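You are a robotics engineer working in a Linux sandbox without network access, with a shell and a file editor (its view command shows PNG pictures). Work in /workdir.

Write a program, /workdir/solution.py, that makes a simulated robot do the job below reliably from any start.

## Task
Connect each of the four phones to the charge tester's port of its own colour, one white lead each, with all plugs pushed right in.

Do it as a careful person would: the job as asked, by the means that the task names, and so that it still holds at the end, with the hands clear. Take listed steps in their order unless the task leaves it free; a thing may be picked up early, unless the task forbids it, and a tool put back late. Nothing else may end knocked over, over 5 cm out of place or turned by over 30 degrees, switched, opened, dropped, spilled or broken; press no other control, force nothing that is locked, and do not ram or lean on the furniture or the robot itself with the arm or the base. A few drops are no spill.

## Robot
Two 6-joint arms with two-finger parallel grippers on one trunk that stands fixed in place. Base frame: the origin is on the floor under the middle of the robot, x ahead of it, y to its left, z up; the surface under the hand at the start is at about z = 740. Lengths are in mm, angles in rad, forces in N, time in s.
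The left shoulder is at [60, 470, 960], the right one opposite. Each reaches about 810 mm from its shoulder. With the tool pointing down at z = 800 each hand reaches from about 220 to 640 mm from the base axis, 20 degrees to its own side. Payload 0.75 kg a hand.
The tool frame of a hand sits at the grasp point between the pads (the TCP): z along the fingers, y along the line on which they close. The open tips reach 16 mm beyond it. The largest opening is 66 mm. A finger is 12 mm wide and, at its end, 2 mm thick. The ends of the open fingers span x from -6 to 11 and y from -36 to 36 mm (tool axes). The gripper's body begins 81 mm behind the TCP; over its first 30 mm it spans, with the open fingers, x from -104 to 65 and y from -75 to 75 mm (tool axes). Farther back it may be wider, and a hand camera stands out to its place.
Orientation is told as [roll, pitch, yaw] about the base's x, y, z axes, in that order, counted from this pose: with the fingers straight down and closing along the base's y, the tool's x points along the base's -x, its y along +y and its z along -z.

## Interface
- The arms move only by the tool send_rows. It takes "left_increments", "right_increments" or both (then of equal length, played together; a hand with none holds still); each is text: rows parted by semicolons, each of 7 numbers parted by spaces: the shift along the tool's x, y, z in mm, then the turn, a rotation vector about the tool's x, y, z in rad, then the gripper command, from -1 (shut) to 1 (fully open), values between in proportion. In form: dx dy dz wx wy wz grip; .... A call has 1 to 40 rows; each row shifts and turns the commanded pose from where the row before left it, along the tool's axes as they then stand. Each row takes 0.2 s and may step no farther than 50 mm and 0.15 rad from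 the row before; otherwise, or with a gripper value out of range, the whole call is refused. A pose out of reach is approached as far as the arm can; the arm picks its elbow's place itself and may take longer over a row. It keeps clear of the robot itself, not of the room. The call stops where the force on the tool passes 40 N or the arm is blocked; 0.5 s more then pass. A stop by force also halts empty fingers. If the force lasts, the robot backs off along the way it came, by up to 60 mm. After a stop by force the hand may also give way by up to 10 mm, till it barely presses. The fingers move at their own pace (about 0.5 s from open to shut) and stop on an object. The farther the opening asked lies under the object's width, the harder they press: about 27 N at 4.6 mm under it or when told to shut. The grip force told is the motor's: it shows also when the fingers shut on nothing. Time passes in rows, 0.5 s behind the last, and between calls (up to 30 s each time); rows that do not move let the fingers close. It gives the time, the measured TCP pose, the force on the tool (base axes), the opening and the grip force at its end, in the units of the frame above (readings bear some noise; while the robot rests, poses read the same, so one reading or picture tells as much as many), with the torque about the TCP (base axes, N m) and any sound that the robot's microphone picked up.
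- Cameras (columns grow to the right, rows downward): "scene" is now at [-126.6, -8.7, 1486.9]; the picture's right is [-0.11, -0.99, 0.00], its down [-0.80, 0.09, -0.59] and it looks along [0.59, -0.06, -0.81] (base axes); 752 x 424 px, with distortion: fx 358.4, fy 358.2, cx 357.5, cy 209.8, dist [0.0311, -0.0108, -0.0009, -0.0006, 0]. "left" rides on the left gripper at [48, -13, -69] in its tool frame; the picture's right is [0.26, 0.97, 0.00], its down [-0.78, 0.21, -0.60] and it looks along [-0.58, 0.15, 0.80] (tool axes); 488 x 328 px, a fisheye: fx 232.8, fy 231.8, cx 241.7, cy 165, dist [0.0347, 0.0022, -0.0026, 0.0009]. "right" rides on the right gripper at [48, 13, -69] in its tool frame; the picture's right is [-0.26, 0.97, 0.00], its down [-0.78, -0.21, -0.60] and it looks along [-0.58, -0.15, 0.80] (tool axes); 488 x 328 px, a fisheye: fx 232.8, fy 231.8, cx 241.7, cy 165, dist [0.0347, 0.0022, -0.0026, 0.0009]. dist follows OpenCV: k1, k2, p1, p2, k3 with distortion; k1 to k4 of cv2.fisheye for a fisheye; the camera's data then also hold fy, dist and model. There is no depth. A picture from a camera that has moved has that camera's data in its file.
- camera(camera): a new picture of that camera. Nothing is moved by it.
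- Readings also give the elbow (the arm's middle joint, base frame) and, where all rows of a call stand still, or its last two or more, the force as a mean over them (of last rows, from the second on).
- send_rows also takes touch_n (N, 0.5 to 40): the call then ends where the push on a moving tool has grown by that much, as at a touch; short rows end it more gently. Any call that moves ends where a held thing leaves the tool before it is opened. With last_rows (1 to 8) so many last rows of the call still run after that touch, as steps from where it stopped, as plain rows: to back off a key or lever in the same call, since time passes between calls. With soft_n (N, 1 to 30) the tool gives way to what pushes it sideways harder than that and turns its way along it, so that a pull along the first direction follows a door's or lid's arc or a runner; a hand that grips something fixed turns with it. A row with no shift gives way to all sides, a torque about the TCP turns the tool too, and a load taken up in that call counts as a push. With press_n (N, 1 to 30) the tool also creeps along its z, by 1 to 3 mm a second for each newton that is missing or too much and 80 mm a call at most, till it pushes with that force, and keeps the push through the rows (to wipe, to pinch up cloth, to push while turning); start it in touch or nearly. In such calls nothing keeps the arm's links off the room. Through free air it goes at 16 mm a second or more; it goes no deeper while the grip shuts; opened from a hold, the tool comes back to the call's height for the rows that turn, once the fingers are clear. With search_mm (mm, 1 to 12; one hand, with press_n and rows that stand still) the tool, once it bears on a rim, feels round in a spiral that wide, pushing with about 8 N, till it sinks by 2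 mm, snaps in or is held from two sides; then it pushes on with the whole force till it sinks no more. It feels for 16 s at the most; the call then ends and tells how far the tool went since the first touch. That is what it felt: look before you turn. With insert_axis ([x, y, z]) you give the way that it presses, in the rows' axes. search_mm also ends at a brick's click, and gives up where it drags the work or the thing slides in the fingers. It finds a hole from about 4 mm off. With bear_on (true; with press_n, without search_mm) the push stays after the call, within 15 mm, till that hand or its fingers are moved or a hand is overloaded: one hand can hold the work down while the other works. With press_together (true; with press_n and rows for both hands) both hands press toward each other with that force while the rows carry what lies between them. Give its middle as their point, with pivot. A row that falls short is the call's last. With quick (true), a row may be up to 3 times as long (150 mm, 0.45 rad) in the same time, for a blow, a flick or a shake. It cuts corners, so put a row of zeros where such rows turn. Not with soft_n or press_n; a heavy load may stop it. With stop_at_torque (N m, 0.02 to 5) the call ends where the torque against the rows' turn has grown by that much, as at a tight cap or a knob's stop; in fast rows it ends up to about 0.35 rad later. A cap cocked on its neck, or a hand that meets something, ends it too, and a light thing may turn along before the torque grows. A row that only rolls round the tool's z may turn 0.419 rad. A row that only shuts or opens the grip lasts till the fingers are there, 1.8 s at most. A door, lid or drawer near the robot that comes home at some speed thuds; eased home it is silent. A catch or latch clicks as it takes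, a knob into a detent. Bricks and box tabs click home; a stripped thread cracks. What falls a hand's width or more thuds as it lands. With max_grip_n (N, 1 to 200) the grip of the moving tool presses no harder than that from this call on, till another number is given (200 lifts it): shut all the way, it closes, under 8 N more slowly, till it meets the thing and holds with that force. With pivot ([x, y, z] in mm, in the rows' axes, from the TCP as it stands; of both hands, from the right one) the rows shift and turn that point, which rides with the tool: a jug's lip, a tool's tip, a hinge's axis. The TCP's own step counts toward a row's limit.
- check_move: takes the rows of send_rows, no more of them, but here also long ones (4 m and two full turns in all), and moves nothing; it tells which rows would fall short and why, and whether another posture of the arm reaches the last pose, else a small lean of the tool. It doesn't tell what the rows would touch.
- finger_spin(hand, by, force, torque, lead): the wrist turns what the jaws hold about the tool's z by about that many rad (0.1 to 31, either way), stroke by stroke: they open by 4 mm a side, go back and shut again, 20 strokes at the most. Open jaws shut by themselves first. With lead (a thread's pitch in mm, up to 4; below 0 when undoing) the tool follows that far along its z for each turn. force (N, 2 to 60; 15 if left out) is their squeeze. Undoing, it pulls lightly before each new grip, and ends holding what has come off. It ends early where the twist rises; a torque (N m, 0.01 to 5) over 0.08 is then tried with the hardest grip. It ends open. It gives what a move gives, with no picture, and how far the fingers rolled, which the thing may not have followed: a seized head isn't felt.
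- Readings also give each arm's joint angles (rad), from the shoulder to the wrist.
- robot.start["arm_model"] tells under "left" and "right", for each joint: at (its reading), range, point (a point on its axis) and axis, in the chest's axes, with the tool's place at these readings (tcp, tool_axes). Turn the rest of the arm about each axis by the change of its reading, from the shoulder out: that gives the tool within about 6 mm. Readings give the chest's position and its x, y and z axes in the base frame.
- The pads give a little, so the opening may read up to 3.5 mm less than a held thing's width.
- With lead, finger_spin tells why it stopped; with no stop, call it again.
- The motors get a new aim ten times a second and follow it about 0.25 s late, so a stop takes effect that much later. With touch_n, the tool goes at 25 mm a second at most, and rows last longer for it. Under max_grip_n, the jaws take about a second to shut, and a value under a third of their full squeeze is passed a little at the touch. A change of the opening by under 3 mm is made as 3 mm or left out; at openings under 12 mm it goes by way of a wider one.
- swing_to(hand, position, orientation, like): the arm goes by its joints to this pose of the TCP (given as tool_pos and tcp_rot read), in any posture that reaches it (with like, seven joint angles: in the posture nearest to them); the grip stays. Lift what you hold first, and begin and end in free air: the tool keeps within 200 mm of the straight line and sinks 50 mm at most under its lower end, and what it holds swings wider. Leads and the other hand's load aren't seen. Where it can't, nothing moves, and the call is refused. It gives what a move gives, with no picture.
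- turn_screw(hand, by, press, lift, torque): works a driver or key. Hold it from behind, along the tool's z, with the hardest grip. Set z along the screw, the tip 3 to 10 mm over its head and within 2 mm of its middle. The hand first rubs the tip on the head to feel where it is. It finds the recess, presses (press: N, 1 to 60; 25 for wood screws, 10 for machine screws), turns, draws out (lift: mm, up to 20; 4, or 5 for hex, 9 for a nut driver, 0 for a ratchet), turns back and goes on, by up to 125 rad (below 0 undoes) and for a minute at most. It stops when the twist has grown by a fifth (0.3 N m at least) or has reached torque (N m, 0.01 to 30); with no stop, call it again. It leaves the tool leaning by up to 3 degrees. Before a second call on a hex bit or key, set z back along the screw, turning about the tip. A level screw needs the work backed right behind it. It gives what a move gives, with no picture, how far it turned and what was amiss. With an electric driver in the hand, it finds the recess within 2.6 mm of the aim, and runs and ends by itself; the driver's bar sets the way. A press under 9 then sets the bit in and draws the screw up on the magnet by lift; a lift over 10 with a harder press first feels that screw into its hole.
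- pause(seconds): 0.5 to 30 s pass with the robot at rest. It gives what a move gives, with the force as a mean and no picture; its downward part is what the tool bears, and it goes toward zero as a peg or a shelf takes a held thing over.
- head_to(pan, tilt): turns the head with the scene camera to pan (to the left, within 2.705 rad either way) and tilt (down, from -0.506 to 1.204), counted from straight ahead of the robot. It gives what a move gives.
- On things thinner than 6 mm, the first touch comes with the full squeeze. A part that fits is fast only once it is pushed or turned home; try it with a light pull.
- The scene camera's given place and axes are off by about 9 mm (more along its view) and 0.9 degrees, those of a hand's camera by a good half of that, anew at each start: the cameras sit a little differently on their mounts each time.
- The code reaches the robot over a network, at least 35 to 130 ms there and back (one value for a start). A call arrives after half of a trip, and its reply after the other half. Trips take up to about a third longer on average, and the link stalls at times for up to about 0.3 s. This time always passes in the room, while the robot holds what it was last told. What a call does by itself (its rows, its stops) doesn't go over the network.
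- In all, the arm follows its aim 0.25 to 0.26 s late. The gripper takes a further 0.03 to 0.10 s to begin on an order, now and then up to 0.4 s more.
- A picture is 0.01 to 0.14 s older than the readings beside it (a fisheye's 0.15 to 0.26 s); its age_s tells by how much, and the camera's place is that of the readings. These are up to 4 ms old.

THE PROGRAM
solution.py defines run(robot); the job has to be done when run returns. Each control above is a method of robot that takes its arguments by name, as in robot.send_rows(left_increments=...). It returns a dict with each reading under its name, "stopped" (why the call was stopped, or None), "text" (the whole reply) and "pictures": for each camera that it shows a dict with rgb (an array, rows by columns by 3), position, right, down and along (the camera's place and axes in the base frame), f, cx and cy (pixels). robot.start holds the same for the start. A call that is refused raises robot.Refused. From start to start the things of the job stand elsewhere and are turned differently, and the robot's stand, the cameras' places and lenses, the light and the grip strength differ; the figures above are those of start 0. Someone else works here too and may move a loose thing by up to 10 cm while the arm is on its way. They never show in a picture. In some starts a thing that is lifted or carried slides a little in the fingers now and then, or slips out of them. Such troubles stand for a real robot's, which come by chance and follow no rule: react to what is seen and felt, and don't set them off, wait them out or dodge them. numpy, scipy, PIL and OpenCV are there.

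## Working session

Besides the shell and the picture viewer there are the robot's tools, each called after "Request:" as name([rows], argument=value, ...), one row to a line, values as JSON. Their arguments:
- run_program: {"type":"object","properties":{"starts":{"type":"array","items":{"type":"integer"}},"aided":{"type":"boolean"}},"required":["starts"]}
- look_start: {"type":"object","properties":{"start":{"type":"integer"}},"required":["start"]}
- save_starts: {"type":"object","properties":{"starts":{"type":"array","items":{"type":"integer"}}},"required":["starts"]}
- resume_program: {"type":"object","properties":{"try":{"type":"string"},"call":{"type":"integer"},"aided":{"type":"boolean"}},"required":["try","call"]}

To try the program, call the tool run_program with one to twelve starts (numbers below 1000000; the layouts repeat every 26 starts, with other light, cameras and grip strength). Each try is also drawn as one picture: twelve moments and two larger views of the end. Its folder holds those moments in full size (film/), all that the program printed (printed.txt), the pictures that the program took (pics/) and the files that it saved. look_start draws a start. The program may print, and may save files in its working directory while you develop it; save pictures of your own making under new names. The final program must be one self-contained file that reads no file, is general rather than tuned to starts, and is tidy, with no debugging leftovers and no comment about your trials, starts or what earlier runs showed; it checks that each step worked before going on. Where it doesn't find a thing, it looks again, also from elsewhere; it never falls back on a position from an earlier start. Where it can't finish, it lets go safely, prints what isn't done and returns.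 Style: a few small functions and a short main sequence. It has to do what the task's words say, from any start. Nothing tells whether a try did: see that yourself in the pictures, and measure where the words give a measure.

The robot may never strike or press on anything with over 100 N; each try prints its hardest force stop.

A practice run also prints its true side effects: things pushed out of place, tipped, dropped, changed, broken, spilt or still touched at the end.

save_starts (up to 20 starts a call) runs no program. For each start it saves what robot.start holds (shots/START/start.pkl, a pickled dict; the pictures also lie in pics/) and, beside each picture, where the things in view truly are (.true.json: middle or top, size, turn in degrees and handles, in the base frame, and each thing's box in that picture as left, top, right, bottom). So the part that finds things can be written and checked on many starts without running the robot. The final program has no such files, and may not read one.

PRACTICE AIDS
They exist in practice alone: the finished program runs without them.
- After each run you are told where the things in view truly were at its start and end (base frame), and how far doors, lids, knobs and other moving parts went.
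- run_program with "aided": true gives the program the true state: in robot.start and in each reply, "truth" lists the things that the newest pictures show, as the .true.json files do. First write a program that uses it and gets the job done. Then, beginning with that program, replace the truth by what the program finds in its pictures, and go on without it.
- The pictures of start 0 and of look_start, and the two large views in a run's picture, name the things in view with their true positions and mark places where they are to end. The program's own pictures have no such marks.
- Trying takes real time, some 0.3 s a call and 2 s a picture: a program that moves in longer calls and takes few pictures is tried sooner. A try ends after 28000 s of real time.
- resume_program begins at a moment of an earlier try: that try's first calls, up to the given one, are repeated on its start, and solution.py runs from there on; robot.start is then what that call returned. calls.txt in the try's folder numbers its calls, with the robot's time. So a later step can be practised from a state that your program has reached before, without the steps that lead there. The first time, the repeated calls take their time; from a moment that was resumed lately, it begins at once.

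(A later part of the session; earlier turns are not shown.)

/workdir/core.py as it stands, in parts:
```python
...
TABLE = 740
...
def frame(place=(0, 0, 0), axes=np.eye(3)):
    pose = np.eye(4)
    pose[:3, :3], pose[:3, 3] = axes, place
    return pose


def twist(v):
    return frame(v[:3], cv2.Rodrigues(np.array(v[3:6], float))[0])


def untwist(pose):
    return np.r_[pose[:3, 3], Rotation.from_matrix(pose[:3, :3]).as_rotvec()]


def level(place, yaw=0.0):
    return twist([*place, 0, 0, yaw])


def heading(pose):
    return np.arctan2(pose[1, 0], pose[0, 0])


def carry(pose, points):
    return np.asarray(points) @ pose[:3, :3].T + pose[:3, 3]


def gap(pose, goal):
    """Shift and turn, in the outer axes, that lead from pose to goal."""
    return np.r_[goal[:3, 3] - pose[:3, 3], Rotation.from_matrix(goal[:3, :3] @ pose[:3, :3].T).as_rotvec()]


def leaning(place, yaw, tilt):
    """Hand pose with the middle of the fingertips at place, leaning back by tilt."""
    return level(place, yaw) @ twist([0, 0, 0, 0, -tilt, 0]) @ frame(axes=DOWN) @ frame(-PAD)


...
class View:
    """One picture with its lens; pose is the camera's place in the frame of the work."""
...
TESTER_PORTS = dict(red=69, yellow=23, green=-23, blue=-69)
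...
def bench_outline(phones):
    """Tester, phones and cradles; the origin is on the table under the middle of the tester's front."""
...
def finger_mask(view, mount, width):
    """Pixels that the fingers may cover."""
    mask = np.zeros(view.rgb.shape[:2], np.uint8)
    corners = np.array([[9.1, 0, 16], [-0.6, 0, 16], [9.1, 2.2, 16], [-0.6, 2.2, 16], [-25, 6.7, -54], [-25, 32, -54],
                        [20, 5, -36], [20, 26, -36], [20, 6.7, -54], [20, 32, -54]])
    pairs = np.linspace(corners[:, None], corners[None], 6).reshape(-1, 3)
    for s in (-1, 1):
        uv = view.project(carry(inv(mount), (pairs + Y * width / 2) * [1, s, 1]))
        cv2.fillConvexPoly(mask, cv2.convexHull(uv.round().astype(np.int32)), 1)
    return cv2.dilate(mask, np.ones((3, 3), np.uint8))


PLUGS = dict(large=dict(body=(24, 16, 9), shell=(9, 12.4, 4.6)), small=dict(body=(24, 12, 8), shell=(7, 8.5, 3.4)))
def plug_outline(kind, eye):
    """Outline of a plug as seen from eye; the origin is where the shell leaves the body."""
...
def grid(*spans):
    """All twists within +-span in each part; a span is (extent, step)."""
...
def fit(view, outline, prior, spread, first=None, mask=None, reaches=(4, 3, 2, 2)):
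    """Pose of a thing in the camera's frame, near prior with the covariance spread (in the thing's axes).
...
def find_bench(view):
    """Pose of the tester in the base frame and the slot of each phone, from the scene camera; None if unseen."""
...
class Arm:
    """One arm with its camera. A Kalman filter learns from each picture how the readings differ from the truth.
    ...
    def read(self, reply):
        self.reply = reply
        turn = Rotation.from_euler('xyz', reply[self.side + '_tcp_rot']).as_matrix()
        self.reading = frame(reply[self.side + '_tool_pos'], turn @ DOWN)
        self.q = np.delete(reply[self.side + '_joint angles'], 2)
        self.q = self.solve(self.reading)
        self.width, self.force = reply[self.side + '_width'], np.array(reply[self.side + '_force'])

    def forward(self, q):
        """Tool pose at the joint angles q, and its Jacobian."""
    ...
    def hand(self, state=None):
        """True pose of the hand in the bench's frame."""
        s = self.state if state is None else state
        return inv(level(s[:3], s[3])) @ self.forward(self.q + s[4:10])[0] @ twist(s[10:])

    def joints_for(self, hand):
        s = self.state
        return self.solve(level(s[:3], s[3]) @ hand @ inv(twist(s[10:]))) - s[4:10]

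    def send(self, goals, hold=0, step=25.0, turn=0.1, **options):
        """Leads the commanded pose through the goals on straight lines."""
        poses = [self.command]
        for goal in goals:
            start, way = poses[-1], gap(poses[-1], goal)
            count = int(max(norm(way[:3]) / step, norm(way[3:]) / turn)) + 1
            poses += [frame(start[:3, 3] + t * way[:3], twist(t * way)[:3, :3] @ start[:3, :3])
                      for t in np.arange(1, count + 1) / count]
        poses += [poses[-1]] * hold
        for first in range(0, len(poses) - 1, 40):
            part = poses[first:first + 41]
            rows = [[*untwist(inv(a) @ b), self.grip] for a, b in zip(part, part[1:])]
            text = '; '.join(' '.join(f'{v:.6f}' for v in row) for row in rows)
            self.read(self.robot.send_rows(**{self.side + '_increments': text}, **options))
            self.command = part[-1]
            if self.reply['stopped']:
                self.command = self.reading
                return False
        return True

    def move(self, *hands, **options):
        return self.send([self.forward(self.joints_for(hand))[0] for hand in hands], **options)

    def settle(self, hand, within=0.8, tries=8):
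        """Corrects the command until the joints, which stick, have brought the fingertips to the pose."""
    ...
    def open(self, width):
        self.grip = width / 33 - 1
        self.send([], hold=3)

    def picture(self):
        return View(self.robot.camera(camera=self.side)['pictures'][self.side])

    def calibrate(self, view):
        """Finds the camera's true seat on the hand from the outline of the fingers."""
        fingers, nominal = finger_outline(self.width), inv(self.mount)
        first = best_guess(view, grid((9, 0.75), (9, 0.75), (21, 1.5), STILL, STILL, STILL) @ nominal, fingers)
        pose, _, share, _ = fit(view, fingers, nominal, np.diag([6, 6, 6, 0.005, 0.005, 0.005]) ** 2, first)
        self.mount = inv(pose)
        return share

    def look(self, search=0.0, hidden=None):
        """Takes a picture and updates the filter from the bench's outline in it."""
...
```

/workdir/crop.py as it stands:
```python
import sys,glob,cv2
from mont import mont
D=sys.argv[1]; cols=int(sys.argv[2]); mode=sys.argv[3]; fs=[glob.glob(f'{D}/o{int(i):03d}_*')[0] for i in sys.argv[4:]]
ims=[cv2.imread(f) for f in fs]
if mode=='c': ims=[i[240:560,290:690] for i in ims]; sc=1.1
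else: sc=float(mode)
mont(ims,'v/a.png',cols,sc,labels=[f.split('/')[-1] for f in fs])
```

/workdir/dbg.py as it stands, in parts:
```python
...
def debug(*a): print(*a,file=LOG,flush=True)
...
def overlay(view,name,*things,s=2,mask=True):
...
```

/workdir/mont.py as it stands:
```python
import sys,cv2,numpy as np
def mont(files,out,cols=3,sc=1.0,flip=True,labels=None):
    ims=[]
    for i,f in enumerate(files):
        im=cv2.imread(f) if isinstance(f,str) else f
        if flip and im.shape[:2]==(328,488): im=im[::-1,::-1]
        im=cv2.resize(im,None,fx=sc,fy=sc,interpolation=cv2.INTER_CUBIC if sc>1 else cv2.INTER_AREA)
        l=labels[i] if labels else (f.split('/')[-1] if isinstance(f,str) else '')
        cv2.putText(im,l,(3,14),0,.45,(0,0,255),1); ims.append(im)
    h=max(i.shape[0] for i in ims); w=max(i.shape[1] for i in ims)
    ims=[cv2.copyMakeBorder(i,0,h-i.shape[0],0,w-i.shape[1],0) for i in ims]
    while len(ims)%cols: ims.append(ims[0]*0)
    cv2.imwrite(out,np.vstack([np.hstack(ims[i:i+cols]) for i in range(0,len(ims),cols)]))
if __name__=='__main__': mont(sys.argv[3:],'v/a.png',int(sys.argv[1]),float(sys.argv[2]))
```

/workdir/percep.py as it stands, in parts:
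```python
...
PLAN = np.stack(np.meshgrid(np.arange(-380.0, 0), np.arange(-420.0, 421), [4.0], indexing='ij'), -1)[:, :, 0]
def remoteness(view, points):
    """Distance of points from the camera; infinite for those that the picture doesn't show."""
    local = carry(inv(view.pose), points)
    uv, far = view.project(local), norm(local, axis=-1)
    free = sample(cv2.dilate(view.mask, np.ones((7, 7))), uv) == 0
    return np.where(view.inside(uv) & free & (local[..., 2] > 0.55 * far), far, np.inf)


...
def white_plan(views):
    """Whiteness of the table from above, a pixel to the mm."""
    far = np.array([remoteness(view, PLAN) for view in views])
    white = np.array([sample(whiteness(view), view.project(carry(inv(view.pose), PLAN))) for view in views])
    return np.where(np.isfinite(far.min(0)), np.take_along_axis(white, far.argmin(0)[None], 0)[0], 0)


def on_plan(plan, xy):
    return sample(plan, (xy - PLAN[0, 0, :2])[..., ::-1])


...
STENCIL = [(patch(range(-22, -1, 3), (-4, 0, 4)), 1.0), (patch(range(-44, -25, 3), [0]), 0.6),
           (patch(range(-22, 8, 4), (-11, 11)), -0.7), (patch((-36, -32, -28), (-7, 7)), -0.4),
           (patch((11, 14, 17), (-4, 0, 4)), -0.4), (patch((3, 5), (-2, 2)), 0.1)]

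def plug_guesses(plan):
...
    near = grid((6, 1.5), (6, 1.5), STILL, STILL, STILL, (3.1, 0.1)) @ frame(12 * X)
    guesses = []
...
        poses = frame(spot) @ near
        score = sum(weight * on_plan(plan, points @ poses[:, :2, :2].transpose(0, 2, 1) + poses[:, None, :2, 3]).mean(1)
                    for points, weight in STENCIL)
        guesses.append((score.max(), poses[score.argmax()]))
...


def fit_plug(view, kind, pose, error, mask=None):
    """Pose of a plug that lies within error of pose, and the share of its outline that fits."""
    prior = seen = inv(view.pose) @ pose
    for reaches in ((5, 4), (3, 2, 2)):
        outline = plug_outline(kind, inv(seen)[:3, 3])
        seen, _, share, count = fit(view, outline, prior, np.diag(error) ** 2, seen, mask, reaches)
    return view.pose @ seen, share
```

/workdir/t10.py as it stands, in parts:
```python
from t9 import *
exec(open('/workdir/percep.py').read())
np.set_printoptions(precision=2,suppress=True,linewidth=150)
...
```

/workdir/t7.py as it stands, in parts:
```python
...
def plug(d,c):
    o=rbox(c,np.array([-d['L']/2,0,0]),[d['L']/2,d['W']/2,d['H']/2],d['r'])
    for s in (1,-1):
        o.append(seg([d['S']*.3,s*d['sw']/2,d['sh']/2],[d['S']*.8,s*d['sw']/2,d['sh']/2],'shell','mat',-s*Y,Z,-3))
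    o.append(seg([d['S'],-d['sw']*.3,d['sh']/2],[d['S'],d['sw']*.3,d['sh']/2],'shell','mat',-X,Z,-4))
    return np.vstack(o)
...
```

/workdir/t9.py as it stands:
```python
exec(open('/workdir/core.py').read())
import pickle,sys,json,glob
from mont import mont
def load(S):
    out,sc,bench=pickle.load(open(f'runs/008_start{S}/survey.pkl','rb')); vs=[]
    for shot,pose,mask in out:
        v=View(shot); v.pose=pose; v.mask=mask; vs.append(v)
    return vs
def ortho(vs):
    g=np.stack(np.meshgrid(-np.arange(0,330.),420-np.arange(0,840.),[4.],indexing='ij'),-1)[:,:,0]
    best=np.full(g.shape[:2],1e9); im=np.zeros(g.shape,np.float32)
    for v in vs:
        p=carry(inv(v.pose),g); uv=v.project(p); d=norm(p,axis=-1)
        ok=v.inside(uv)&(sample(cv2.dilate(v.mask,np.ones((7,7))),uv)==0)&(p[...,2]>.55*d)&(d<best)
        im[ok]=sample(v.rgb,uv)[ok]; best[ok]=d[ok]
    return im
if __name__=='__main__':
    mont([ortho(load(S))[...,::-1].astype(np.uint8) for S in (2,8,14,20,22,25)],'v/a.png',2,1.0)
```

```bash
cd /workdir; python - <<'E'
s=open('percep.py').read()
a=s.index('def plug_guesses'); b=s.index('def fit_plug')
s=s[:a]+'''def plug_guesses(plan):
    """Level poses at which the plan shows something of a plug's shape, the best first."""
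    white = (plan > 0.4).astype(np.uint8)
    depth = cv2.GaussianBlur(cv2.distanceTransform(white, cv2.DIST_L2, 5), (0, 0), 1.5)
    depth *= (cv2.dilate(depth, np.ones((31, 31))) < 12) & (PLAN[..., 0] < -12)
    near = grid((6, 1.5), (6, 1.5), STILL, STILL, STILL, (3.1, 0.1)) @ frame(12 * X)
    guesses = []
    while depth.max() > 3.2:
        spot = PLAN.reshape(-1, 3)[depth.argmax()]
        depth[norm(PLAN - spot, axis=-1) < 11] = 0
        poses = frame(spot) @ near
        score = sum(weight * on_plan(plan, points @ poses[:, :2, :2].transpose(0, 2, 1) + poses[:, None, :2, 3]).mean(1)
                    for points, weight in STENCIL)
        guesses.append((score.max(), poses[score.argmax()]))
    return [g for g in sorted(guesses, key=lambda g: -g[0]) if g[0] > 0.7]


'''+s[b:]
open('percep.py','w').write(s)
E
python t10.py | cut -c1-110 | head -90
```

```text
2 8 0.6910767555236816 1.0585932731628418
1.66 [ -99.04 -307.05] small OK  [0.4  0.74] [ 0.    0.06 -0.14 -0.12  0.05  1.01]
1.65 [-149.74  174.38] large OK  [0.73 0.32] [ 0.16  0.33 -0.9  -0.22  0.13 -0.17]
1.65 [ -98.54 -307.05] small OK  [0.4  0.74] [ 0.04  0.08 -0.15 -0.11  0.05  1.13]
1.65 [-45.45 160.33] small OK  [0.51 0.77] [ 0.53  0.5   0.03  0.1  -0.13  0.32]
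1.64 [-150.24  174.88] large OK  [0.75 0.32] [ 0.16  0.41 -0.92 -0.22  0.12  0.11]
1.63 [-168.24  271.38] small OK  [0.43 0.64] [ 0.83  0.22 -0.05  0.09 -0.   -0.78]
1.63 [-123.1  -154.28] small OK  [0.47 0.91] [ 0.57  0.08  0.01  0.17  0.19 -0.2 ]
1.62 [ -71.54 -211.05] large OK  [0.94 0.55] [ 0.25  0.37  0.12 -0.04  0.1   0.59]
1.62 [-122.6  -154.78] small OK  [0.47 0.91] [ 0.6   0.08 -0.01  0.18  0.19 -0.17]
1.62 [-67.1  -71.28] large OK  [0.73 0.4 ] [ 0.15  0.17  0.05 -0.01  0.05  0.3 ]
1.62 [-166.24  271.88] small OK  [0.45 0.62] [ 0.91  0.2  -0.01  0.09  0.06 -0.76]
1.61 [-76.95  64.83] large OK  [0.91 0.51] [ 0.56 -1.01 -0.17 -0.13  0.12 -1.47]
1.61 [ -69.54 -211.05] large OK  [0.94 0.55] [ 0.28  0.44  0.07 -0.02  0.07  0.7 ]
1.59 [-68.1  -70.78] large OK  [0.7  0.41] [ 0.05  0.2   0.04 -0.02  0.    0.42]
1.58 [-75.95  64.33] large OK  [0.91 0.51] [ 0.59 -1.06 -0.22 -0.13  0.1  -1.54]
1.53 [-38.54 160.45] small OK  [0.36 0.64] [ 5.58  1.23  0.01  0.04 -0.01  2.64]
1.5 [-48.95 161.33] small OK  [0.21 0.4 ] [-5.12  0.2  -0.01  0.1  -0.05 -1.24]
1.47 [-83.95  66.83] large OK  [0.43 0.23] [-4.69 -0.93 -0.07 -0.11 -0.03 -1.63]
1.43 [-61.1  -75.28] large OK  [0.49 0.38] [8.63 0.64 0.01 0.04 0.14 1.65]
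1.36 [ -88.35 -411.01] small OK  [0.26 0.47] [ 39.35 -96.89  -0.06  -0.04  -0.2  107.06]
1.27 [-140.06  173.7 ] large OK  [0.49 0.37] [ 9.67 -0.79 -0.97 -0.1   0.09 -3.57]
1.26 [ -79.54 -209.55] large OK  [0.36 0.32] [-7.71 -0.01  0.05 -0.02  0.02 -0.93]
1.14 [-36.28 351.31] small BAD [0.06 0.06] [ 144.34   53.39   -0.02   -0.02    0.   -159.13]
1.1 [-38.28 350.81] small BAD [0.06 0.06] [ 143.27   53.49    0.05    0.04   -0.   -158.82]
1.08 [-113.99 -373.5 ] small OK  [0.   0.21] [   4.12  -70.93    0.29    0.17    0.06 -166.9 ]
1.08 [-71.99 353.5 ] small OK  [0.21 0.32] [110.35  62.4    0.04  -0.2    0.04 168.48]
1.07 [-113.49 -375.  ] small BAD [0.21 0.21] [   5.56  -73.24    0.42    0.55    0.19 -165.27]
1.06 [-138.06 -376.2 ] small BAD [0.32 0.21] [-18.48 -79.82   0.1   -0.     0.2   15.4 ]
1.04 [-90.99 353.5 ] small BAD [0.23 0.21] [ 93.03  68.02   0.16  -0.22   0.01 168.23]
1.03 [ -88.85 -403.01] small OK  [0.43 0.72] [ 37.52 -90.18   0.03  -0.09  -0.19 106.02]
0.78 [-337.99  317.  ] small BAD [0. 0.] [-157.95   77.07   -0.      0.     -0.    170.5 ]
8 8 0.6396968364715576 0.9932384490966797
1.67 [-140.1   112.78] large OK  [0.86 0.57] [-0.17 -0.09 -1.13 -0.08 -0.29  0.99]
1.65 [-194.6   196.78] small OK  [0.3  0.55] [ 1.17  0.43 -0.04  0.02 -0.02  3.2 ]
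1.65 [-195.1   196.78] small OK  [0.3  0.57] [ 1.11  1.16 -0.03  0.04 -0.12  5.22]
1.65 [-138.47  110.25] large OK  [0.84 0.48] [-0.11 -0.29 -1.13 -0.07 -0.28  0.11]
1.63 [ -78.04 -135.55] small OK  [0.39 0.71] [ 0.42 -0.11 -0.06 -0.15 -0.02  0.3 ]
1.62 [-41.74 134.12] small OK  [0.43 0.72] [ 0.46  0.91 -0.1   0.19 -0.09  1.5 ]
1.62 [-42.24 134.12] small OK  [0.43 0.72] [ 0.42  0.91 -0.09  0.21 -0.08  1.41]
1.61 [-49.54 -39.55] large OK  [0.68 0.43] [ 0.01  0.76 -0.02  0.1  -0.07 -1.7 ]
1.6 [ -43.24 -282.12] small OK  [0.38 0.77] [ 0.82 -0.6  -0.   -0.13 -0.17  0.57]
1.6 [ -44.24 -282.62] small OK  [0.38 0.79] [ 0.81 -0.63  0.02 -0.13 -0.14  0.36]
1.6 [-66.04  34.45] large OK  [0.66 0.45] [ 0.57 -0.22 -0.19 -0.04 -0.09 -1.95]
1.58 [ -57.24 -183.62] large OK  [0.79 0.62] [ 0.34  0.45 -0.03 -0.04 -0.23  0.49]
1.56 [ -74.54 -137.05] small OK  [0.37 0.73] [ 0.63 -0.13 -0.11 -0.14 -0.05  0.22]
1.55 [ -59.24 -184.62] large OK  [0.77 0.6 ] [ 0.29  0.41 -0.05 -0.05 -0.18  0.25]
1.54 [-69.54  35.95] large OK  [0.64 0.53] [ 0.44 -0.01 -0.01 -0.04 -0.08 -1.49]
1.45 [-44.24 -38.38] large BAD [0.47 0.53] [ 2.43  2.88 -0.03 -0.    0.01  0.55]
1.42 [-54.54 -39.55] large OK  [0.26 0.21] [-5.28  0.64  0.02  0.04 -0.08 -0.02]
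1.41 [ -87.35 -412.51] small OK  [0.3  0.53] [ -63.15 -119.24   -0.19   -0.03   -0.22   81.89]
1.3 [-59.54  33.95] large BAD [0.4  0.45] [ 8.27 -0.12  0.   -0.01  0.01 -3.69]
1.23 [ -49.06 -185.3 ] large BAD [0.4  0.45] [ 9.1  -1.45  0.02  0.03  0.14  0.38]
1.15 [-111.99 -373.  ] small OK  [0.04 0.21] [-82.6  -80.8    0.17  -0.01   0.   167.64]
1.13 [-113.99 -372.5 ] small OK  [0.   0.21] [-84.56 -80.31   0.19  -0.04   0.01 167.08]
1.11 [ -87.35 -403.01] small OK  [0.45 0.72] [ -62.17 -113.07    0.06   -0.13   -0.15   81.09]
1.08 [-137.06 -376.2 ] small BAD [0.28 0.21] [-107.95  -79.73    0.12    0.05    0.15  -10.32]
1.0 [-133.24 -378.38] small BAD [0.32 0.17] [-104.98  -80.75    0.05    0.07    0.31  -13.32]
0.8 [-70.38 356.69] small OK  [0.26 0.28] [188.45  72.86  -0.05  -0.19   0.06 143.27]
0.77 [-76.88 356.19] small BAD [0.23 0.21] [183.72  77.55   0.05  -0.31   0.11 145.77]
0.71 [ -9.47 374.25] small BAD [0.23 0.  ] [-28.03 244.74   0.1   -0.02   0.05  39.58]
0.71 [-58.88 357.69] small BAD [0.26 0.21] [199.5   68.43   0.01  -0.31   0.11 144.76]
14 8 0.8210544586181641 1.1817514896392822
1.67 [-102.45 -316.17] small OK  [0.34 0.77] [ 0.58 -0.41 -0.1  -0.1   0.1  -0.15]
1.66 [-101.95 -317.17] small OK  [0.43 0.77] [ 0.63 -0.46 -0.12 -0.1   0.08 -0.3 ]
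1.64 [ -65.24 -131.38] small OK  [0.53 0.91] [ 0.98  0.23  0.05  0.12  0.34 -0.21]
1.63 [-36.54 -78.95] large OK  [0.94 0.49] [1.07 0.07 0.19 0.01 0.3  0.16]
1.62 [-36.04 -78.95] large OK  [0.94 0.49] [1.07 0.06 0.18 0.01 0.31 0.12]
1.62 [-53.06 179.8 ] small OK  [0.47 0.81] [ 0.87  0.74  0.02  0.12 -0.01  0.65]
1.62 [ -64.95 -223.17] large OK  [0.94 0.53] [ 0.21  0.51  0.12 -0.02  0.22  0.71]
1.61 [ -65.45 -223.17] large OK  [0.94 0.53] [ 0.21  0.51  0.13 -0.02  0.24  0.71]
1.61 [-53.56 180.8 ] small OK  [0.47 0.83] [0.91 0.91 0.   0.12 0.01 1.17]
1.6 [-41.74 -32.38] large OK  [0.7  0.36] [0.61 0.66 0.03 0.07 0.11 1.23]
1.59 [-67.54  16.55] small OK  [0.45 0.85] [ 0.48  0.44  0.02 -0.05  0.05  1.18]
1.58 [-38.24 -32.88] large OK  [0.72 0.47] [ 0.98  0.77 -0.01  0.09  0.07  1.5 ]
1.58 [-65.06  80.8 ] large OK  [0.77 0.39] [-0.21  0.48  0.14  0.18  0.27 -0.02]
1.57 [-63.06  79.8 ] large OK  [0.79 0.45] [ 0.02  0.34  0.15  0.17  0.31 -0.56]
1.56 [ -60.24 -131.88] small OK  [0.34 0.55] [ 6.51  0.16  0.06  0.09  0.09 -0.58]
1.53 [ -70.24 -130.88] small OK  [0.26 0.45] [-4.57  0.39  0.03  0.06  0.04  0.6 ]
1.5 [-62.54  18.05] small OK  [0.32 0.55] [ 6.7   0.64  0.02 -0.04 -0.03  1.28]
1.47 [ -93.95 -319.67] small OK  [0.28 0.49] [ 6.03 -1.03 -0.1  -0.08 -0.12 -2.52]
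1.4 [-72.54  16.55] small OK  [0.23 0.43] [-5.44  0.55  0.06 -0.04 -0.04  2.46]
1.39 [ -87.35 -411.01] small OK  [0.23 0.47] [ 48.64 -82.64  -0.07  -0.03  -0.22 112.86]
1.28 [-216.85  -84.39] small OK  [0.16 0.18] [-156.98   17.45   -0.02   -0.01    0.01  147.68]
1.26 [-48.24 -31.88] large OK  [0.43 0.34] [-8.2   0.48 -0.03  0.05  0.04  0.8 ]
1.24 [-198.02 -107.6 ] small OK  [0.09 0.2 ] [-133.52   -2.83   -0.02   -0.02    0.02  -47.57]
1.23 [ -54.95 -226.67] large OK  [0.49 0.34] [ 8.1   1.05 -0.04 -0.01 -0.04  1.95]
1.22 [-73.06  80.3 ] large OK  [0.41 0.32] [-8.88  0.28  0.03  0.11  0.02 -1.19]
1.22 [-27.54 -75.45] large OK  [0.6  0.45] [8.74 0.23 0.02 0.02 0.05 0.46]
1.15 [-185.14 -114.61] small OK  [0.05 0.17] [-119.85   -6.25   -0.     -0.01    0.03  -35.55]Exception ignored on flushing sys.stdout:
BrokenPipeError: [Errno 32] Broken pipe
```

```bash
cd /workdir; cat > t11.py <<'E'
from t9 import *
exec(open('/workdir/percep.py').read())
np.set_printoptions(precision=2,suppress=True,linewidth=170)
class R: start=pickle.load(open('shots/0/start.pkl','rb'))
arms=[Arm(R,s) for s in('left','right')]
def ease(a,hand):
    q=a.joints_for(hand)+a.state[4:10]; pose,J=a.forward(q)
    if norm(gap(pose,level(a.state[:3],a.state[3])@hand@inv(twist(a.state[10:]))))>.01: return 0.
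    return min(np.linalg.svd(J/np.repeat([300,1],3)[:,None])[1][-1], abs(a.limits-q[:,None]).min())
if __name__=='__main__':
  print(arms[0].limits.T,arms[0].q)
  for fx,y0 in((528,-125),(528,75),(478,-25)):
    for a in arms: a.state[:3]=fx,y0,740
    print('bench',fx,y0)
    for y in(245,153,69,23,-23,-69,-153,-245):
        print(y,*[np.array([ease(a,leaning([-13,y,31],0,t)) for t in np.radians([10,15,20,25,30,35,40])]) for a in arms])
    for y in(255,85,-85,-255):
        print('survey',y,*[np.array([ease(a,level([-150,y,0])@twist([0,0,0,-a.sign*r,0,0])@leaning([0,0,200],0,-.35)) for r in (0,.1,.2,.3,.4,.5)]) for a in arms])
E
python t11.py
```

```text
[[-3.05 -1.82  0.03 -3.05 -1.83 -3.05]
 [ 3.05  1.22  3.11  3.05  2.2   3.05]] [0.93 0.4  1.1  0.   1.66 0.92]
bench 528 -125
245 [0.27 0.29 0.31 0.3  0.27 0.24 0.22] [0. 0. 0. 0. 0. 0. 0.]
153 [0.   0.03 0.12 0.18 0.21 0.24 0.25] [0.   0.   0.   0.   0.   0.   0.02]
69 [0. 0. 0. 0. 0. 0. 0.] [0.1  0.18 0.23 0.25 0.26 0.26 0.25]
23 [0. 0. 0. 0. 0. 0. 0.] [0.24 0.27 0.29 0.29 0.28 0.25 0.24]
-23 [0. 0. 0. 0. 0. 0. 0.] [0.3  0.32 0.32 0.29 0.25 0.22 0.2 ]
-69 [0. 0. 0. 0. 0. 0. 0.] [0.34 0.34 0.31 0.26 0.22 0.18 0.17]
-153 [0. 0. 0. 0. 0. 0. 0.] [0.38 0.33 0.26 0.2  0.14 0.12 0.12]
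-245 [0. 0. 0. 0. 0. 0. 0.] [0.36 0.29 0.21 0.14 0.08 0.06 0.1 ]
survey 255 [0.28 0.32 0.36 0.39 0.41 0.42] [0.   0.   0.   0.   0.   0.18]
survey 85 [0.   0.   0.   0.19 0.27 0.31] [0.   0.18 0.26 0.31 0.35 0.38]
survey -85 [0. 0. 0. 0. 0. 0.] [0.36 0.39 0.41 0.43 0.44 0.45]
survey -255 [0. 0. 0. 0. 0. 0.] [0.45 0.46 0.46 0.46 0.47 0.47]
bench 528 75
245 [0.37 0.31 0.24 0.17 0.11 0.09 0.11] [0. 0. 0. 0. 0. 0. 0.]
153 [0.36 0.35 0.29 0.24 0.19 0.15 0.15] [0. 0. 0. 0. 0. 0. 0.]
69 [0.3  0.32 0.32 0.29 0.26 0.22 0.21] [0. 0. 0. 0. 0. 0. 0.]
23 [0.24 0.27 0.29 0.29 0.28 0.26 0.24] [0. 0. 0. 0. 0. 0. 0.]
-23 [0.08 0.16 0.22 0.25 0.26 0.26 0.25] [0. 0. 0. 0. 0. 0. 0.]
-69 [0.   0.   0.   0.07 0.13 0.16 0.18] [0.   0.   0.   0.   0.06 0.11 0.13]
-153 [0. 0. 0. 0. 0. 0. 0.] [0.2  0.24 0.26 0.28 0.28 0.26 0.25]
-245 [0. 0. 0. 0. 0. 0. 0.] [0.32 0.33 0.32 0.28 0.24 0.2  0.19]
survey 255 [0.43 0.44 0.45 0.46 0.47 0.47] [0. 0. 0. 0. 0. 0.]
survey 85 [0.31 0.35 0.38 0.4  0.42 0.43] [0.   0.   0.   0.   0.   0.04]
survey -85 [0.   0.   0.16 0.25 0.3  0.34] [0.   0.05 0.21 0.28 0.32 0.36]
survey -255 [0. 0. 0. 0. 0. 0.] [0.34 0.37 0.39 0.41 0.43 0.44]
bench 478 -25
245 [0.37 0.32 0.26 0.21 0.17 0.16 0.16] [0. 0. 0. 0. 0. 0. 0.]
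153 [0.34 0.34 0.32 0.29 0.25 0.23 0.22] [0. 0. 0. 0. 0. 0. 0.]
69 [0.23 0.26 0.28 0.29 0.29 0.28 0.27] [0.   0.   0.   0.   0.03 0.07 0.1 ]
23 [0.01 0.11 0.17 0.21 0.24 0.25 0.25] [0.04 0.13 0.19 0.22 0.25 0.25 0.26]
-23 [0.   0.   0.   0.   0.   0.05 0.08] [0.24 0.26 0.28 0.29 0.29 0.28 0.27]
-69 [0. 0. 0. 0. 0. 0. 0.] [0.3  0.32 0.32 0.3  0.28 0.26 0.24]
-153 [0. 0. 0. 0. 0. 0. 0.] [0.37 0.34 0.3  0.25 0.21 0.19 0.19]
-245 [0. 0. 0. 0. 0. 0. 0.] [0.35 0.29 0.22 0.17 0.13 0.12 0.14]
survey 255 [0.43 0.45 0.46 0.47 0.48 0.49] [0. 0. 0. 0. 0. 0.]
survey 85 [0.24 0.3  0.35 0.38 0.41 0.42] [0.   0.   0.13 0.24 0.3  0.34]
survey -85 [0.   0.   0.   0.1  0.23 0.29] [0.32 0.36 0.39 0.42 0.43 0.44]
survey -255 [0. 0. 0. 0. 0. 0.] [0.46 0.47 0.48 0.49 0.5  0.5 ]
```

```bash
cd /workdir; ls runs/007_start0/ | head -40 | tr '\n' ' '; python crop.py runs/007_start0 3 0.6 4 6 8 10 11 13
```

```text
calls.txt dbg.txt film film.png o001_cal.jpg o002_cal.jpg o003_cal.jpg o004_large.jpg o005_large.jpg o006_large.jpg o007_large.jpg o008_large.jpg o009_large.jpg o010_large.jpg o011_large.jpg o012_large.jpg o013_large.jpg o014_over.jpg o015_small.jpg o016_small.jpg o017_small.jpg o018_small.jpg o019_small.jpg o020_small.jpg o021_small.jpg o022_small.jpg o023_small.jpg o024_small.jpg o025_over.jpg pics printed.txt solution.py 
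```

View /workdir/v/a.png

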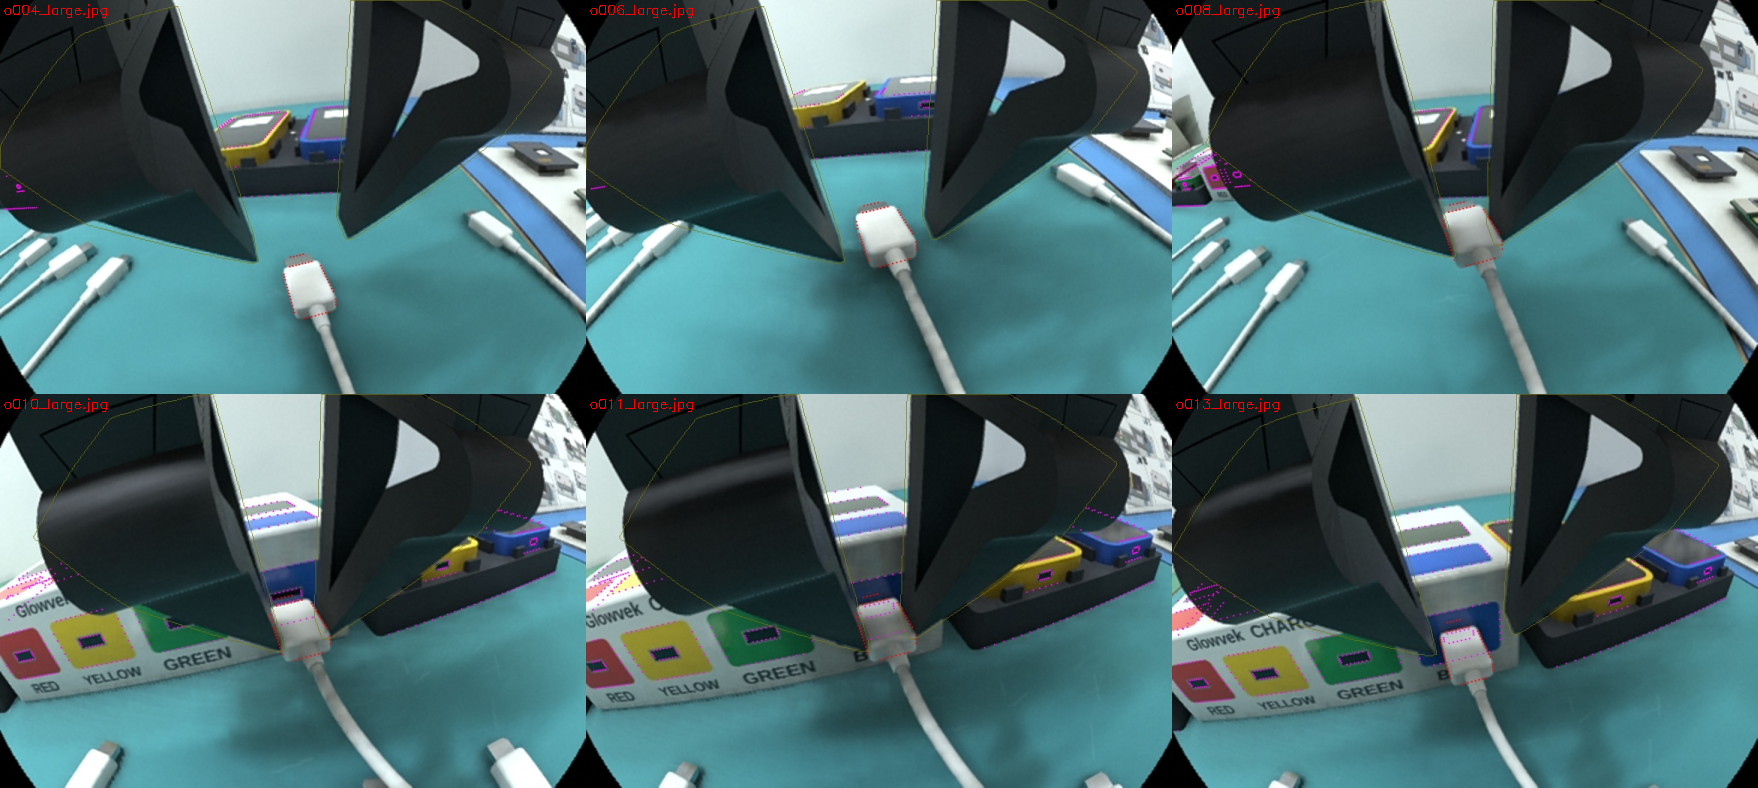

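```bash
cd /workdir; python - <<'E'
s=open('core.py').read()
s=s.replace('''[-25, 6.7, -54], [-25, 32, -54],
                        [20, 5, -36], [20, 26, -36], [20, 6.7, -54], [20, 32, -54]])''','''[-25, 6.7, -54], [-25, 40, -54],
                        [20, 5, -36], [21, 30, -36], [20, 6.7, -62], [22, 42, -52], [10, 46, -75], [-30, 6.7, -80]])''')
s=s.replace('''    def send(self, goals''','''    def ease(self, hand):
        """How far the arm is from limits and singular postures at a pose; 0 if it can't reach it."""
        q = self.joints_for(hand) + self.state[4:10]
        pose, jacobian = self.forward(q)
        if norm(gap(inv(level(self.state[:3], self.state[3])) @ pose @ twist(self.state[10:]), hand)) > 0.01:
            return 0.0
        return min(np.linalg.svd(jacobian / np.repeat([300, 1], 3)[:, None])[1][-1], abs(self.limits.T - q).min())

    def send(self, goals''')
s=s.replace('''    def picture(self):''','''    def park(self):
        rest = leaning([340, self.sign * 330, TABLE + 190], 0, 0)
        if norm(self.command - rest) > 1:
            self.grip = 1.0
            self.send([frame(Z * max(rest[2, 3] - self.command[2, 3], 0)) @ self.command, rest], step=45, turn=0.14)

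    def picture(self):''')
open('core.py','w').write(s)
s=open('percep.py').read()
a=s.index('def fit_plug')
s=s[:a]+'''class Plug:
    """A plug's kind, its pose on the bench and the covariance of that pose."""

    def __init__(self, kind, pose, error):
        self.kind, self.pose, self.spread = kind, pose, np.diag(error) ** 2
        (self.length, self.width, self.height), self.shell = PLUGS[kind]['body'], PLUGS[kind]['shell'][0]

    @property
    def middle(self):
        return carry(self.pose, -X * self.length / 2)

    def refit(self, view, drift=(0, 0, 0, 0, 0, 0)):
        """Fits the outline to a picture, given that it may have drifted so far; gives the share that fits."""
        spread = self.spread + np.diag(drift) ** 2
        prior = seen = inv(view.pose) @ self.pose
        for reaches in ((6, 4), (3, 2, 2)):
            seen, self.spread, self.share, _ = fit(view, plug_outline(self.kind, inv(seen)[:3, 3]), prior, spread, seen,
                                                   reaches=reaches)
        debug('refit', self.kind, round(self.share, 2), untwist(inv(prior) @ seen) * [1, 1, 1, 57, 57, 57], untwist(view.pose @ seen) * [1, 1, 1, 57, 57, 57])
        self.pose = view.pose @ seen
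        return self.share


def find_plugs(views, plan):
    """The plugs that lie on the table, the likeliest first."""
    plugs = []
    for score, pose in plug_guesses(plan):
        if all(norm(carry(pose, -12 * X) - other.middle) > 13 for other in plugs):
            view = min(views, key=lambda view: remoteness(view, carry(pose, [10 * X, -30 * X])).max())
            kinds = [Plug(kind, pose, [3, 2, 1, 0.05, 0.05, 0.1]) for kind in PLUGS]
            plugs.append(max(kinds, key=lambda plug: plug.refit(view)))
            plugs[-1].score = score
    return plugs
'''
s=s.replace("(PLAN[..., 0] < -12)","(PLAN[..., 0] < -12) & (abs(PLAN[..., 1]) < 362)").replace("g[0] > 0.7]","g[0] > 1.0]")
open('percep.py','w').write(s)
E
cat > task.py <<'E'
# ---------------------------------------------------------------- the steps

def set_up(robot):
    """Finds the bench, and lets each arm learn its errors by looking at it from several places."""
    arms = [Arm(robot, side) for side in ('left', 'right')]
    for arm in arms:
        arm.park()
    bench, phones = find_bench(View(robot.camera(camera='scene')['pictures']['scene']))
    for arm in arms:
        arm.state[:4], arm.bench = np.r_[bench[:3, 3], heading(bench)], bench_outline(phones)
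        side, middle = arm.sign, -bench[1, 3]
        arm.move(leaning([-80, middle + side * 110, 130], 0, 0.2), hold=2, step=45)
        debug('calibrate', arm.calibrate(arm.picture()))
        arm.look(0.18)
        for place, yaw, tilt in (([-50, side * 200, 70], 0, 0.3), ([-45, middle + side * 50, 55], 0, 0.5),
                                 ([-150, side * 170, 90], -side * 0.4, 0.1)):
            arm.move(leaning(place, yaw, tilt), hold=2, step=45)
            arm.look(0.02)
        arm.park()
    ports = {(colour, 'large'): frame([0, y, 32]) for colour, y in TESTER_PORTS.items()}
    ports.update({(colour, 'small'): frame([0, y, 29]) for colour, y in phones.items()})
    return arms, ports


def make_room(arms, arm):
    for other in arms:
        if other is not arm:
            other.park()


def survey(arms):
    """Pictures from above that together show the whole table in front of the bench."""
    views = []
    for y in (255, 85, -85, -255):
        options = [(arm, level([-150, y, 0]) @ twist(-arm.sign * roll * np.eye(6)[3]) @ leaning(200 * Z, 0, -0.35))
                   for roll in (0.1, 0.2, 0.3, 0.4) for arm in arms]
        arm, hand = max(options, key=lambda option: min(option[0].ease(option[1]), 0.28))
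        make_room(arms, arm)
        arm.grip = 1.0
        arm.move(hand, hold=2, step=45, turn=0.14)
        views.append(arm.look())
    return views


def grip_pose(pose, tilt, height=0.0):
    """Where the hand takes a plug that lies at pose, or stands that much above it."""
    return leaning([*carry(pose, -13 * X)[:2], 4 + height], heading(pose), tilt)


def choose_grip(arms, plug, port):
    """The arm and the tilt with which both the plug and its port are reached with the most ease."""
    def worth(option):
        arm, tilt = option
        poses = grip_pose(plug.pose, tilt), grip_pose(port, tilt, port[2, 3] - 4)
        return min(0.25, *map(arm.ease, poses)) - 0.05 * abs(tilt - 0.3)
    best = max(((arm, tilt) for arm in arms for tilt in np.arange(0.17, 0.62, 0.04)), key=worth)
    debug('grip', best[0].side, round(best[1], 2), round(worth(best), 2))
    return best


def pick_up(arm, plug, tilt):
    """Takes a loose plug from the table; tells whether the fingers hold it."""
    arm.grip = (plug.width + 14) / 33 - 1
    arm.move(grip_pose(plug.pose, tilt, 110), step=45, turn=0.14)
    arm.move(grip_pose(plug.pose, tilt, 32), hold=2)
    for height, within in ((10, 1.5), (0, 1.0), (0, 1.0)):
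        share = plug.refit(view := arm.look(), [1, 1, 0.5, 0.01, 0.01, 0.02])
        overlay(view, 'pick', (np.eye(4), arm.bench), (plug.pose, plug_outline(plug.kind, (inv(plug.pose) @ view.pose)[:3, 3])))
        if share < 0.25:
            return False
        arm.settle(grip_pose(plug.pose, tilt, height), within)
    arm.open(0)
    debug('closed', arm.width, plug.width)
    return abs(arm.width + 1.15 - plug.width) < 1.0


def check_grip(arm, plug, held, slide):
    """Looks how the plug now sits between the fingers; gives its pose in the hand."""
    view = arm.look()
    plug.pose = arm.hand() @ held
    plug.refit(view, slide * np.array([1, 0.2, 0.7, 0.003, 0.04, 0.005]))
    overlay(view, 'held', (np.eye(4), arm.bench), (plug.pose, plug_outline(plug.kind, (inv(plug.pose) @ view.pose)[:3, 3])))
    return inv(arm.hand()) @ plug.pose


def push_in(arm, plug, port):
    """Carries the held plug to the port and pushes it home; tells whether it is."""
    held = inv(arm.hand()) @ plug.pose
    held[1, 3] = 0
    held = check_grip(arm, plug, held, 1.0)

    def before(distance, height=0):
        return port @ frame([-plug.shell - distance, 0, height]) @ inv(held)

    arm.move(frame(45 * Z) @ arm.hand(), before(30, 18), before(14), hold=2, step=15)
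    for _ in range(3):
        if arm.width < plug.width - 4:
            return False
        held = check_grip(arm, plug, held, 1.0)
        arm.settle(before(4), 0.8)
        held = check_grip(arm, plug, held, 0.5)
        arm.settle(before(4), 0.8)
        arm.send([], hold=5, press_n=20, search_mm=3, insert_axis=arm.hand()[0, :3].tolist())
        debug('push', arm.reply['stopped'], [line for line in arm.reply['text'].splitlines() if 'heard' in line or 'went' in line], carry(arm.hand() @ held, 0 * X) - port[:3, 3])
        held = check_grip(arm, plug, held, 1.0)
        if plug.pose[0, 3] > -1.0:
            return True
        arm.move(before(14), hold=2, step=8)
    return False


def let_go(arm, plug):
    arm.open(plug.width + 12)
    arm.move(frame([-3, 0, 15]) @ arm.hand(), frame([-20, 0, 110]) @ arm.hand())


def connect(arms, plug, port):
    arm, tilt = choose_grip(arms, plug, port)
    make_room(arms, arm)
    done = pick_up(arm, plug, tilt) and push_in(arm, plug, port)
    let_go(arm, plug)
    return done
E
cat > solution.py <<'E'
for _f in ('core','percep','task','dbg'): exec(open(f'/workdir/{_f}.py').read())
def true_leads(robot,arms):
    for a in arms: a.park()
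    r=robot.camera(camera='scene'); th=[t for t in r['truth'] if 'plug' in t['name']]
    s=arms[0].state; o=np.array([478 if s[0]<503 else 528,round((s[1]-25)/50)*50+25,740])
    P=[(t['name'].split()[0],level(np.array(t['centre'])-o,np.radians(t['yaw']+90))@frame((12 if 'large' in t['name'] else 13)*X)) for t in th]
    debug('truth',[(k,untwist(p)[[0,1,2,5]].round(1).tolist()) for k,p in P])
    return [dict(P[i:i+2]) for i in range(0,len(P),2)],r['pictures']['scene']
def run(robot):
    arms,ports=set_up(robot); done=[]; order=None
    for step in range(13):
        views=survey(arms); plan=white_plan(views); plugs=find_plugs(views,plan)
        T,shot=true_leads(robot,arms)
        pickle.dump(([(v.shot,v.pose,v.mask) for v in views],T,list(done),ports),open(f'survey{step:02d}.pkl','wb'))
        if len(done)==8: break
        if order is None:
            C=list(TESTER_PORTS)
            cost=[[sum(norm(t[k][:2,3]-ports[c,k][:2,3])**2 for k in t)+1e6*(np.sign(t['small'][1,3]-t['large'][1,3])!=np.sign(ports[c,'small'][1,3])) for c in C] for t in T]
            order=sorted(zip(range(4),[C[i] for i in linear_sum_assignment(cost)[1]]),key=lambda o:-sum(p[0,3] for p in T[o[0]].values()))
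            order=[(i,c,k) for i,c in order for k in sorted(PLUGS,key=lambda k:-T[i][k][0,3])]
        i,c,k=[o for o in order if o[1:] not in done][0]
        p=min(plugs,key=lambda p:norm(p.pose[:2,3]-T[i][k][:2,3]))
        debug('=== step',step,c,k,p.kind,untwist(inv(T[i][k])@p.pose)*[1,1,1,57,57,57],'pic',NPIC[0]+1)
        if norm(p.pose[:2,3]-T[i][k][:2,3])>4 or p.kind!=k: p=Plug(k,T[i][k],[1,1,1,.05,.05,.05]); debug('NOT FOUND')
        if connect(arms,p,ports[c,k]): done.append((c,k))
        else: debug('FAILED')
    print(done)
E
```

```text
(no output)
```

Request:
run_program(starts=[2,14], aided=true)

```text
start 2: the program ran to its end; ended at 958 s after 718 calls; force stops 4, the hardest at 62 N; side effects: none; picture: runs/009_start2/film.png
truly, at the start (base frame, mm): charging lead middle [259.0, 77.0, 741.0]; small plug middle [347.0, 144.0, 744.0], turned -79.0 degrees; large plug middle [366.0, 46.0, 745.0], turned -80.0 degrees; charging lead middle [361.0, 27.0, 742.0]; small plug middle [472.0, 40.0, 744.0], turned -110.0 degrees; large plug middle [439.0, -54.0, 744.0], turned -110.0 degrees; charging lead middle [341.0, -175.0, 742.0]; small plug middle [394.0, -272.0, 744.0], turned -125.0 degrees; large plug middle [452.0, -190.0, 744.0], turned -125.0 degrees; charging lead middle [335.0, -353.0, 742.0]; small plug middle [417.0, -428.0, 744.0], turned -106.0 degrees; large plug middle [445.0, -332.0, 744.0], turned -106.0 degrees; green phone middle [596.0, 28.0, 769.0], turned -90.0 degrees; red phone middle [596.0, 120.0, 769.0], turned -90.0 degrees; yellow phone middle [596.0, -278.0, 769.0], turned -90.0 degrees; blue phone middle [596.0, -370.0, 769.0], turned -90.0 degrees
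truly, at the end (base frame, mm): charging lead middle [423.0, 32.0, 755.0]; small plug middle [515.0, 120.0, 769.0], turned -90.0 degrees; large plug middle [516.0, -56.0, 772.0], turned -90.0 degrees; charging lead middle [441.0, -59.0, 757.0]; small plug middle [550.0, 23.0, 780.0], turned -77.0 degrees; large plug middle [516.0, -148.0, 772.0], turned -91.0 degrees; charging lead middle [460.0, -197.0, 761.0]; small plug middle [583.0, -266.0, 780.0], turned -97.0 degrees; large plug middle [516.0, -102.0, 772.0], turned -90.0 degrees; charging lead middle [423.0, -282.0, 754.0]; small plug middle [515.0, -370.0, 769.0], turned -91.0 degrees; large plug middle [516.0, -195.0, 772.0], turned -88.0 degrees; red phone middle [596.0, 120.0, 769.0], turned -90.0 degrees; green phone middle [596.0, 28.0, 769.0], turned -90.0 degrees; coin motor middle [376.0, -517.0, 753.0], turned -90.0 degrees; grilled earpiece middle [376.0, -559.0, 753.0], turned -90.0 degrees
[('green', 'small'), ('green', 'large'), ('blue', 'large'), ('blue', 'small'), ('yellow', 'large'), ('yellow', 'small'), ('red', 'large'), ('red', 'small')]

start 14: the program ran to its end; ended at 874 s after 694 calls; force stops 6, the hardest at 52 N; side effects: none; picture: runs/009_start14/film.png
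truly, at the start (base frame, mm): charging lead middle [357.0, 117.0, 742.0]; small plug middle [461.0, 156.0, 744.0], turned -96.0 degrees; large plug middle [452.0, 56.0, 744.0], turned -96.0 degrees; charging lead middle [369.0, -90.0, 743.0]; small plug middle [449.0, -13.0, 744.0], turned -75.0 degrees; large plug middle [479.0, -108.0, 744.0], turned -72.0 degrees; charging lead middle [366.0, -84.0, 744.0]; small plug middle [450.0, -154.0, 744.0], turned -101.0 degrees; large plug middle [475.0, -56.0, 744.0], turned -102.0 degrees; charging lead middle [341.0, -254.0, 742.0]; small plug middle [415.0, -336.0, 744.0], turned -112.0 degrees; large plug middle [453.0, -244.0, 744.0], turned -112.0 degrees; green phone middle [596.0, 128.0, 769.0], turned -90.0 degrees; red phone middle [596.0, 220.0, 769.0], turned -90.0 degrees; coin motor middle [376.0, -417.0, 753.0], turned -90.0 degrees; yellow phone middle [596.0, -178.0, 769.0], turned -90.0 degrees
truly, at the end (base frame, mm): charging lead middle [414.0, 134.0, 748.0]; small plug middle [512.0, 214.0, 766.0], turned -90.0 degrees; large plug middle [507.0, 59.0, 745.0], turned -89.0 degrees; charging lead middle [401.0, 70.0, 749.0]; small plug middle [515.0, 127.0, 769.0], turned -90.0 degrees; large plug middle [476.0, -25.0, 744.0], turned -109.0 degrees; charging lead middle [453.0, -104.0, 756.0]; small plug middle [568.0, -179.0, 780.0], turned -92.0 degrees; large plug middle [513.0, -3.0, 772.0], turned -87.0 degrees; charging lead middle [417.0, -187.0, 749.0]; small plug middle [515.0, -269.0, 769.0], turned -90.0 degrees; large plug middle [504.0, -85.0, 744.0], turned -72.0 degrees; blue phone middle [596.0, -270.0, 769.0], turned -90.0 degrees; yellow phone middle [596.0, -178.0, 769.0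], turned -90.0 degrees; phone main board middle [458.0, -435.0, 753.0], turned -90.0 degrees; inner cover middle [550.0, -440.0, 753.0], turned -90.0 degrees
[('green', 'large'), ('green', 'small'), ('yellow', 'large'), ('yellow', 'small'), ('red', 'small'), ('red', 'large'), ('blue', 'large'), ('blue', 'small')]
```

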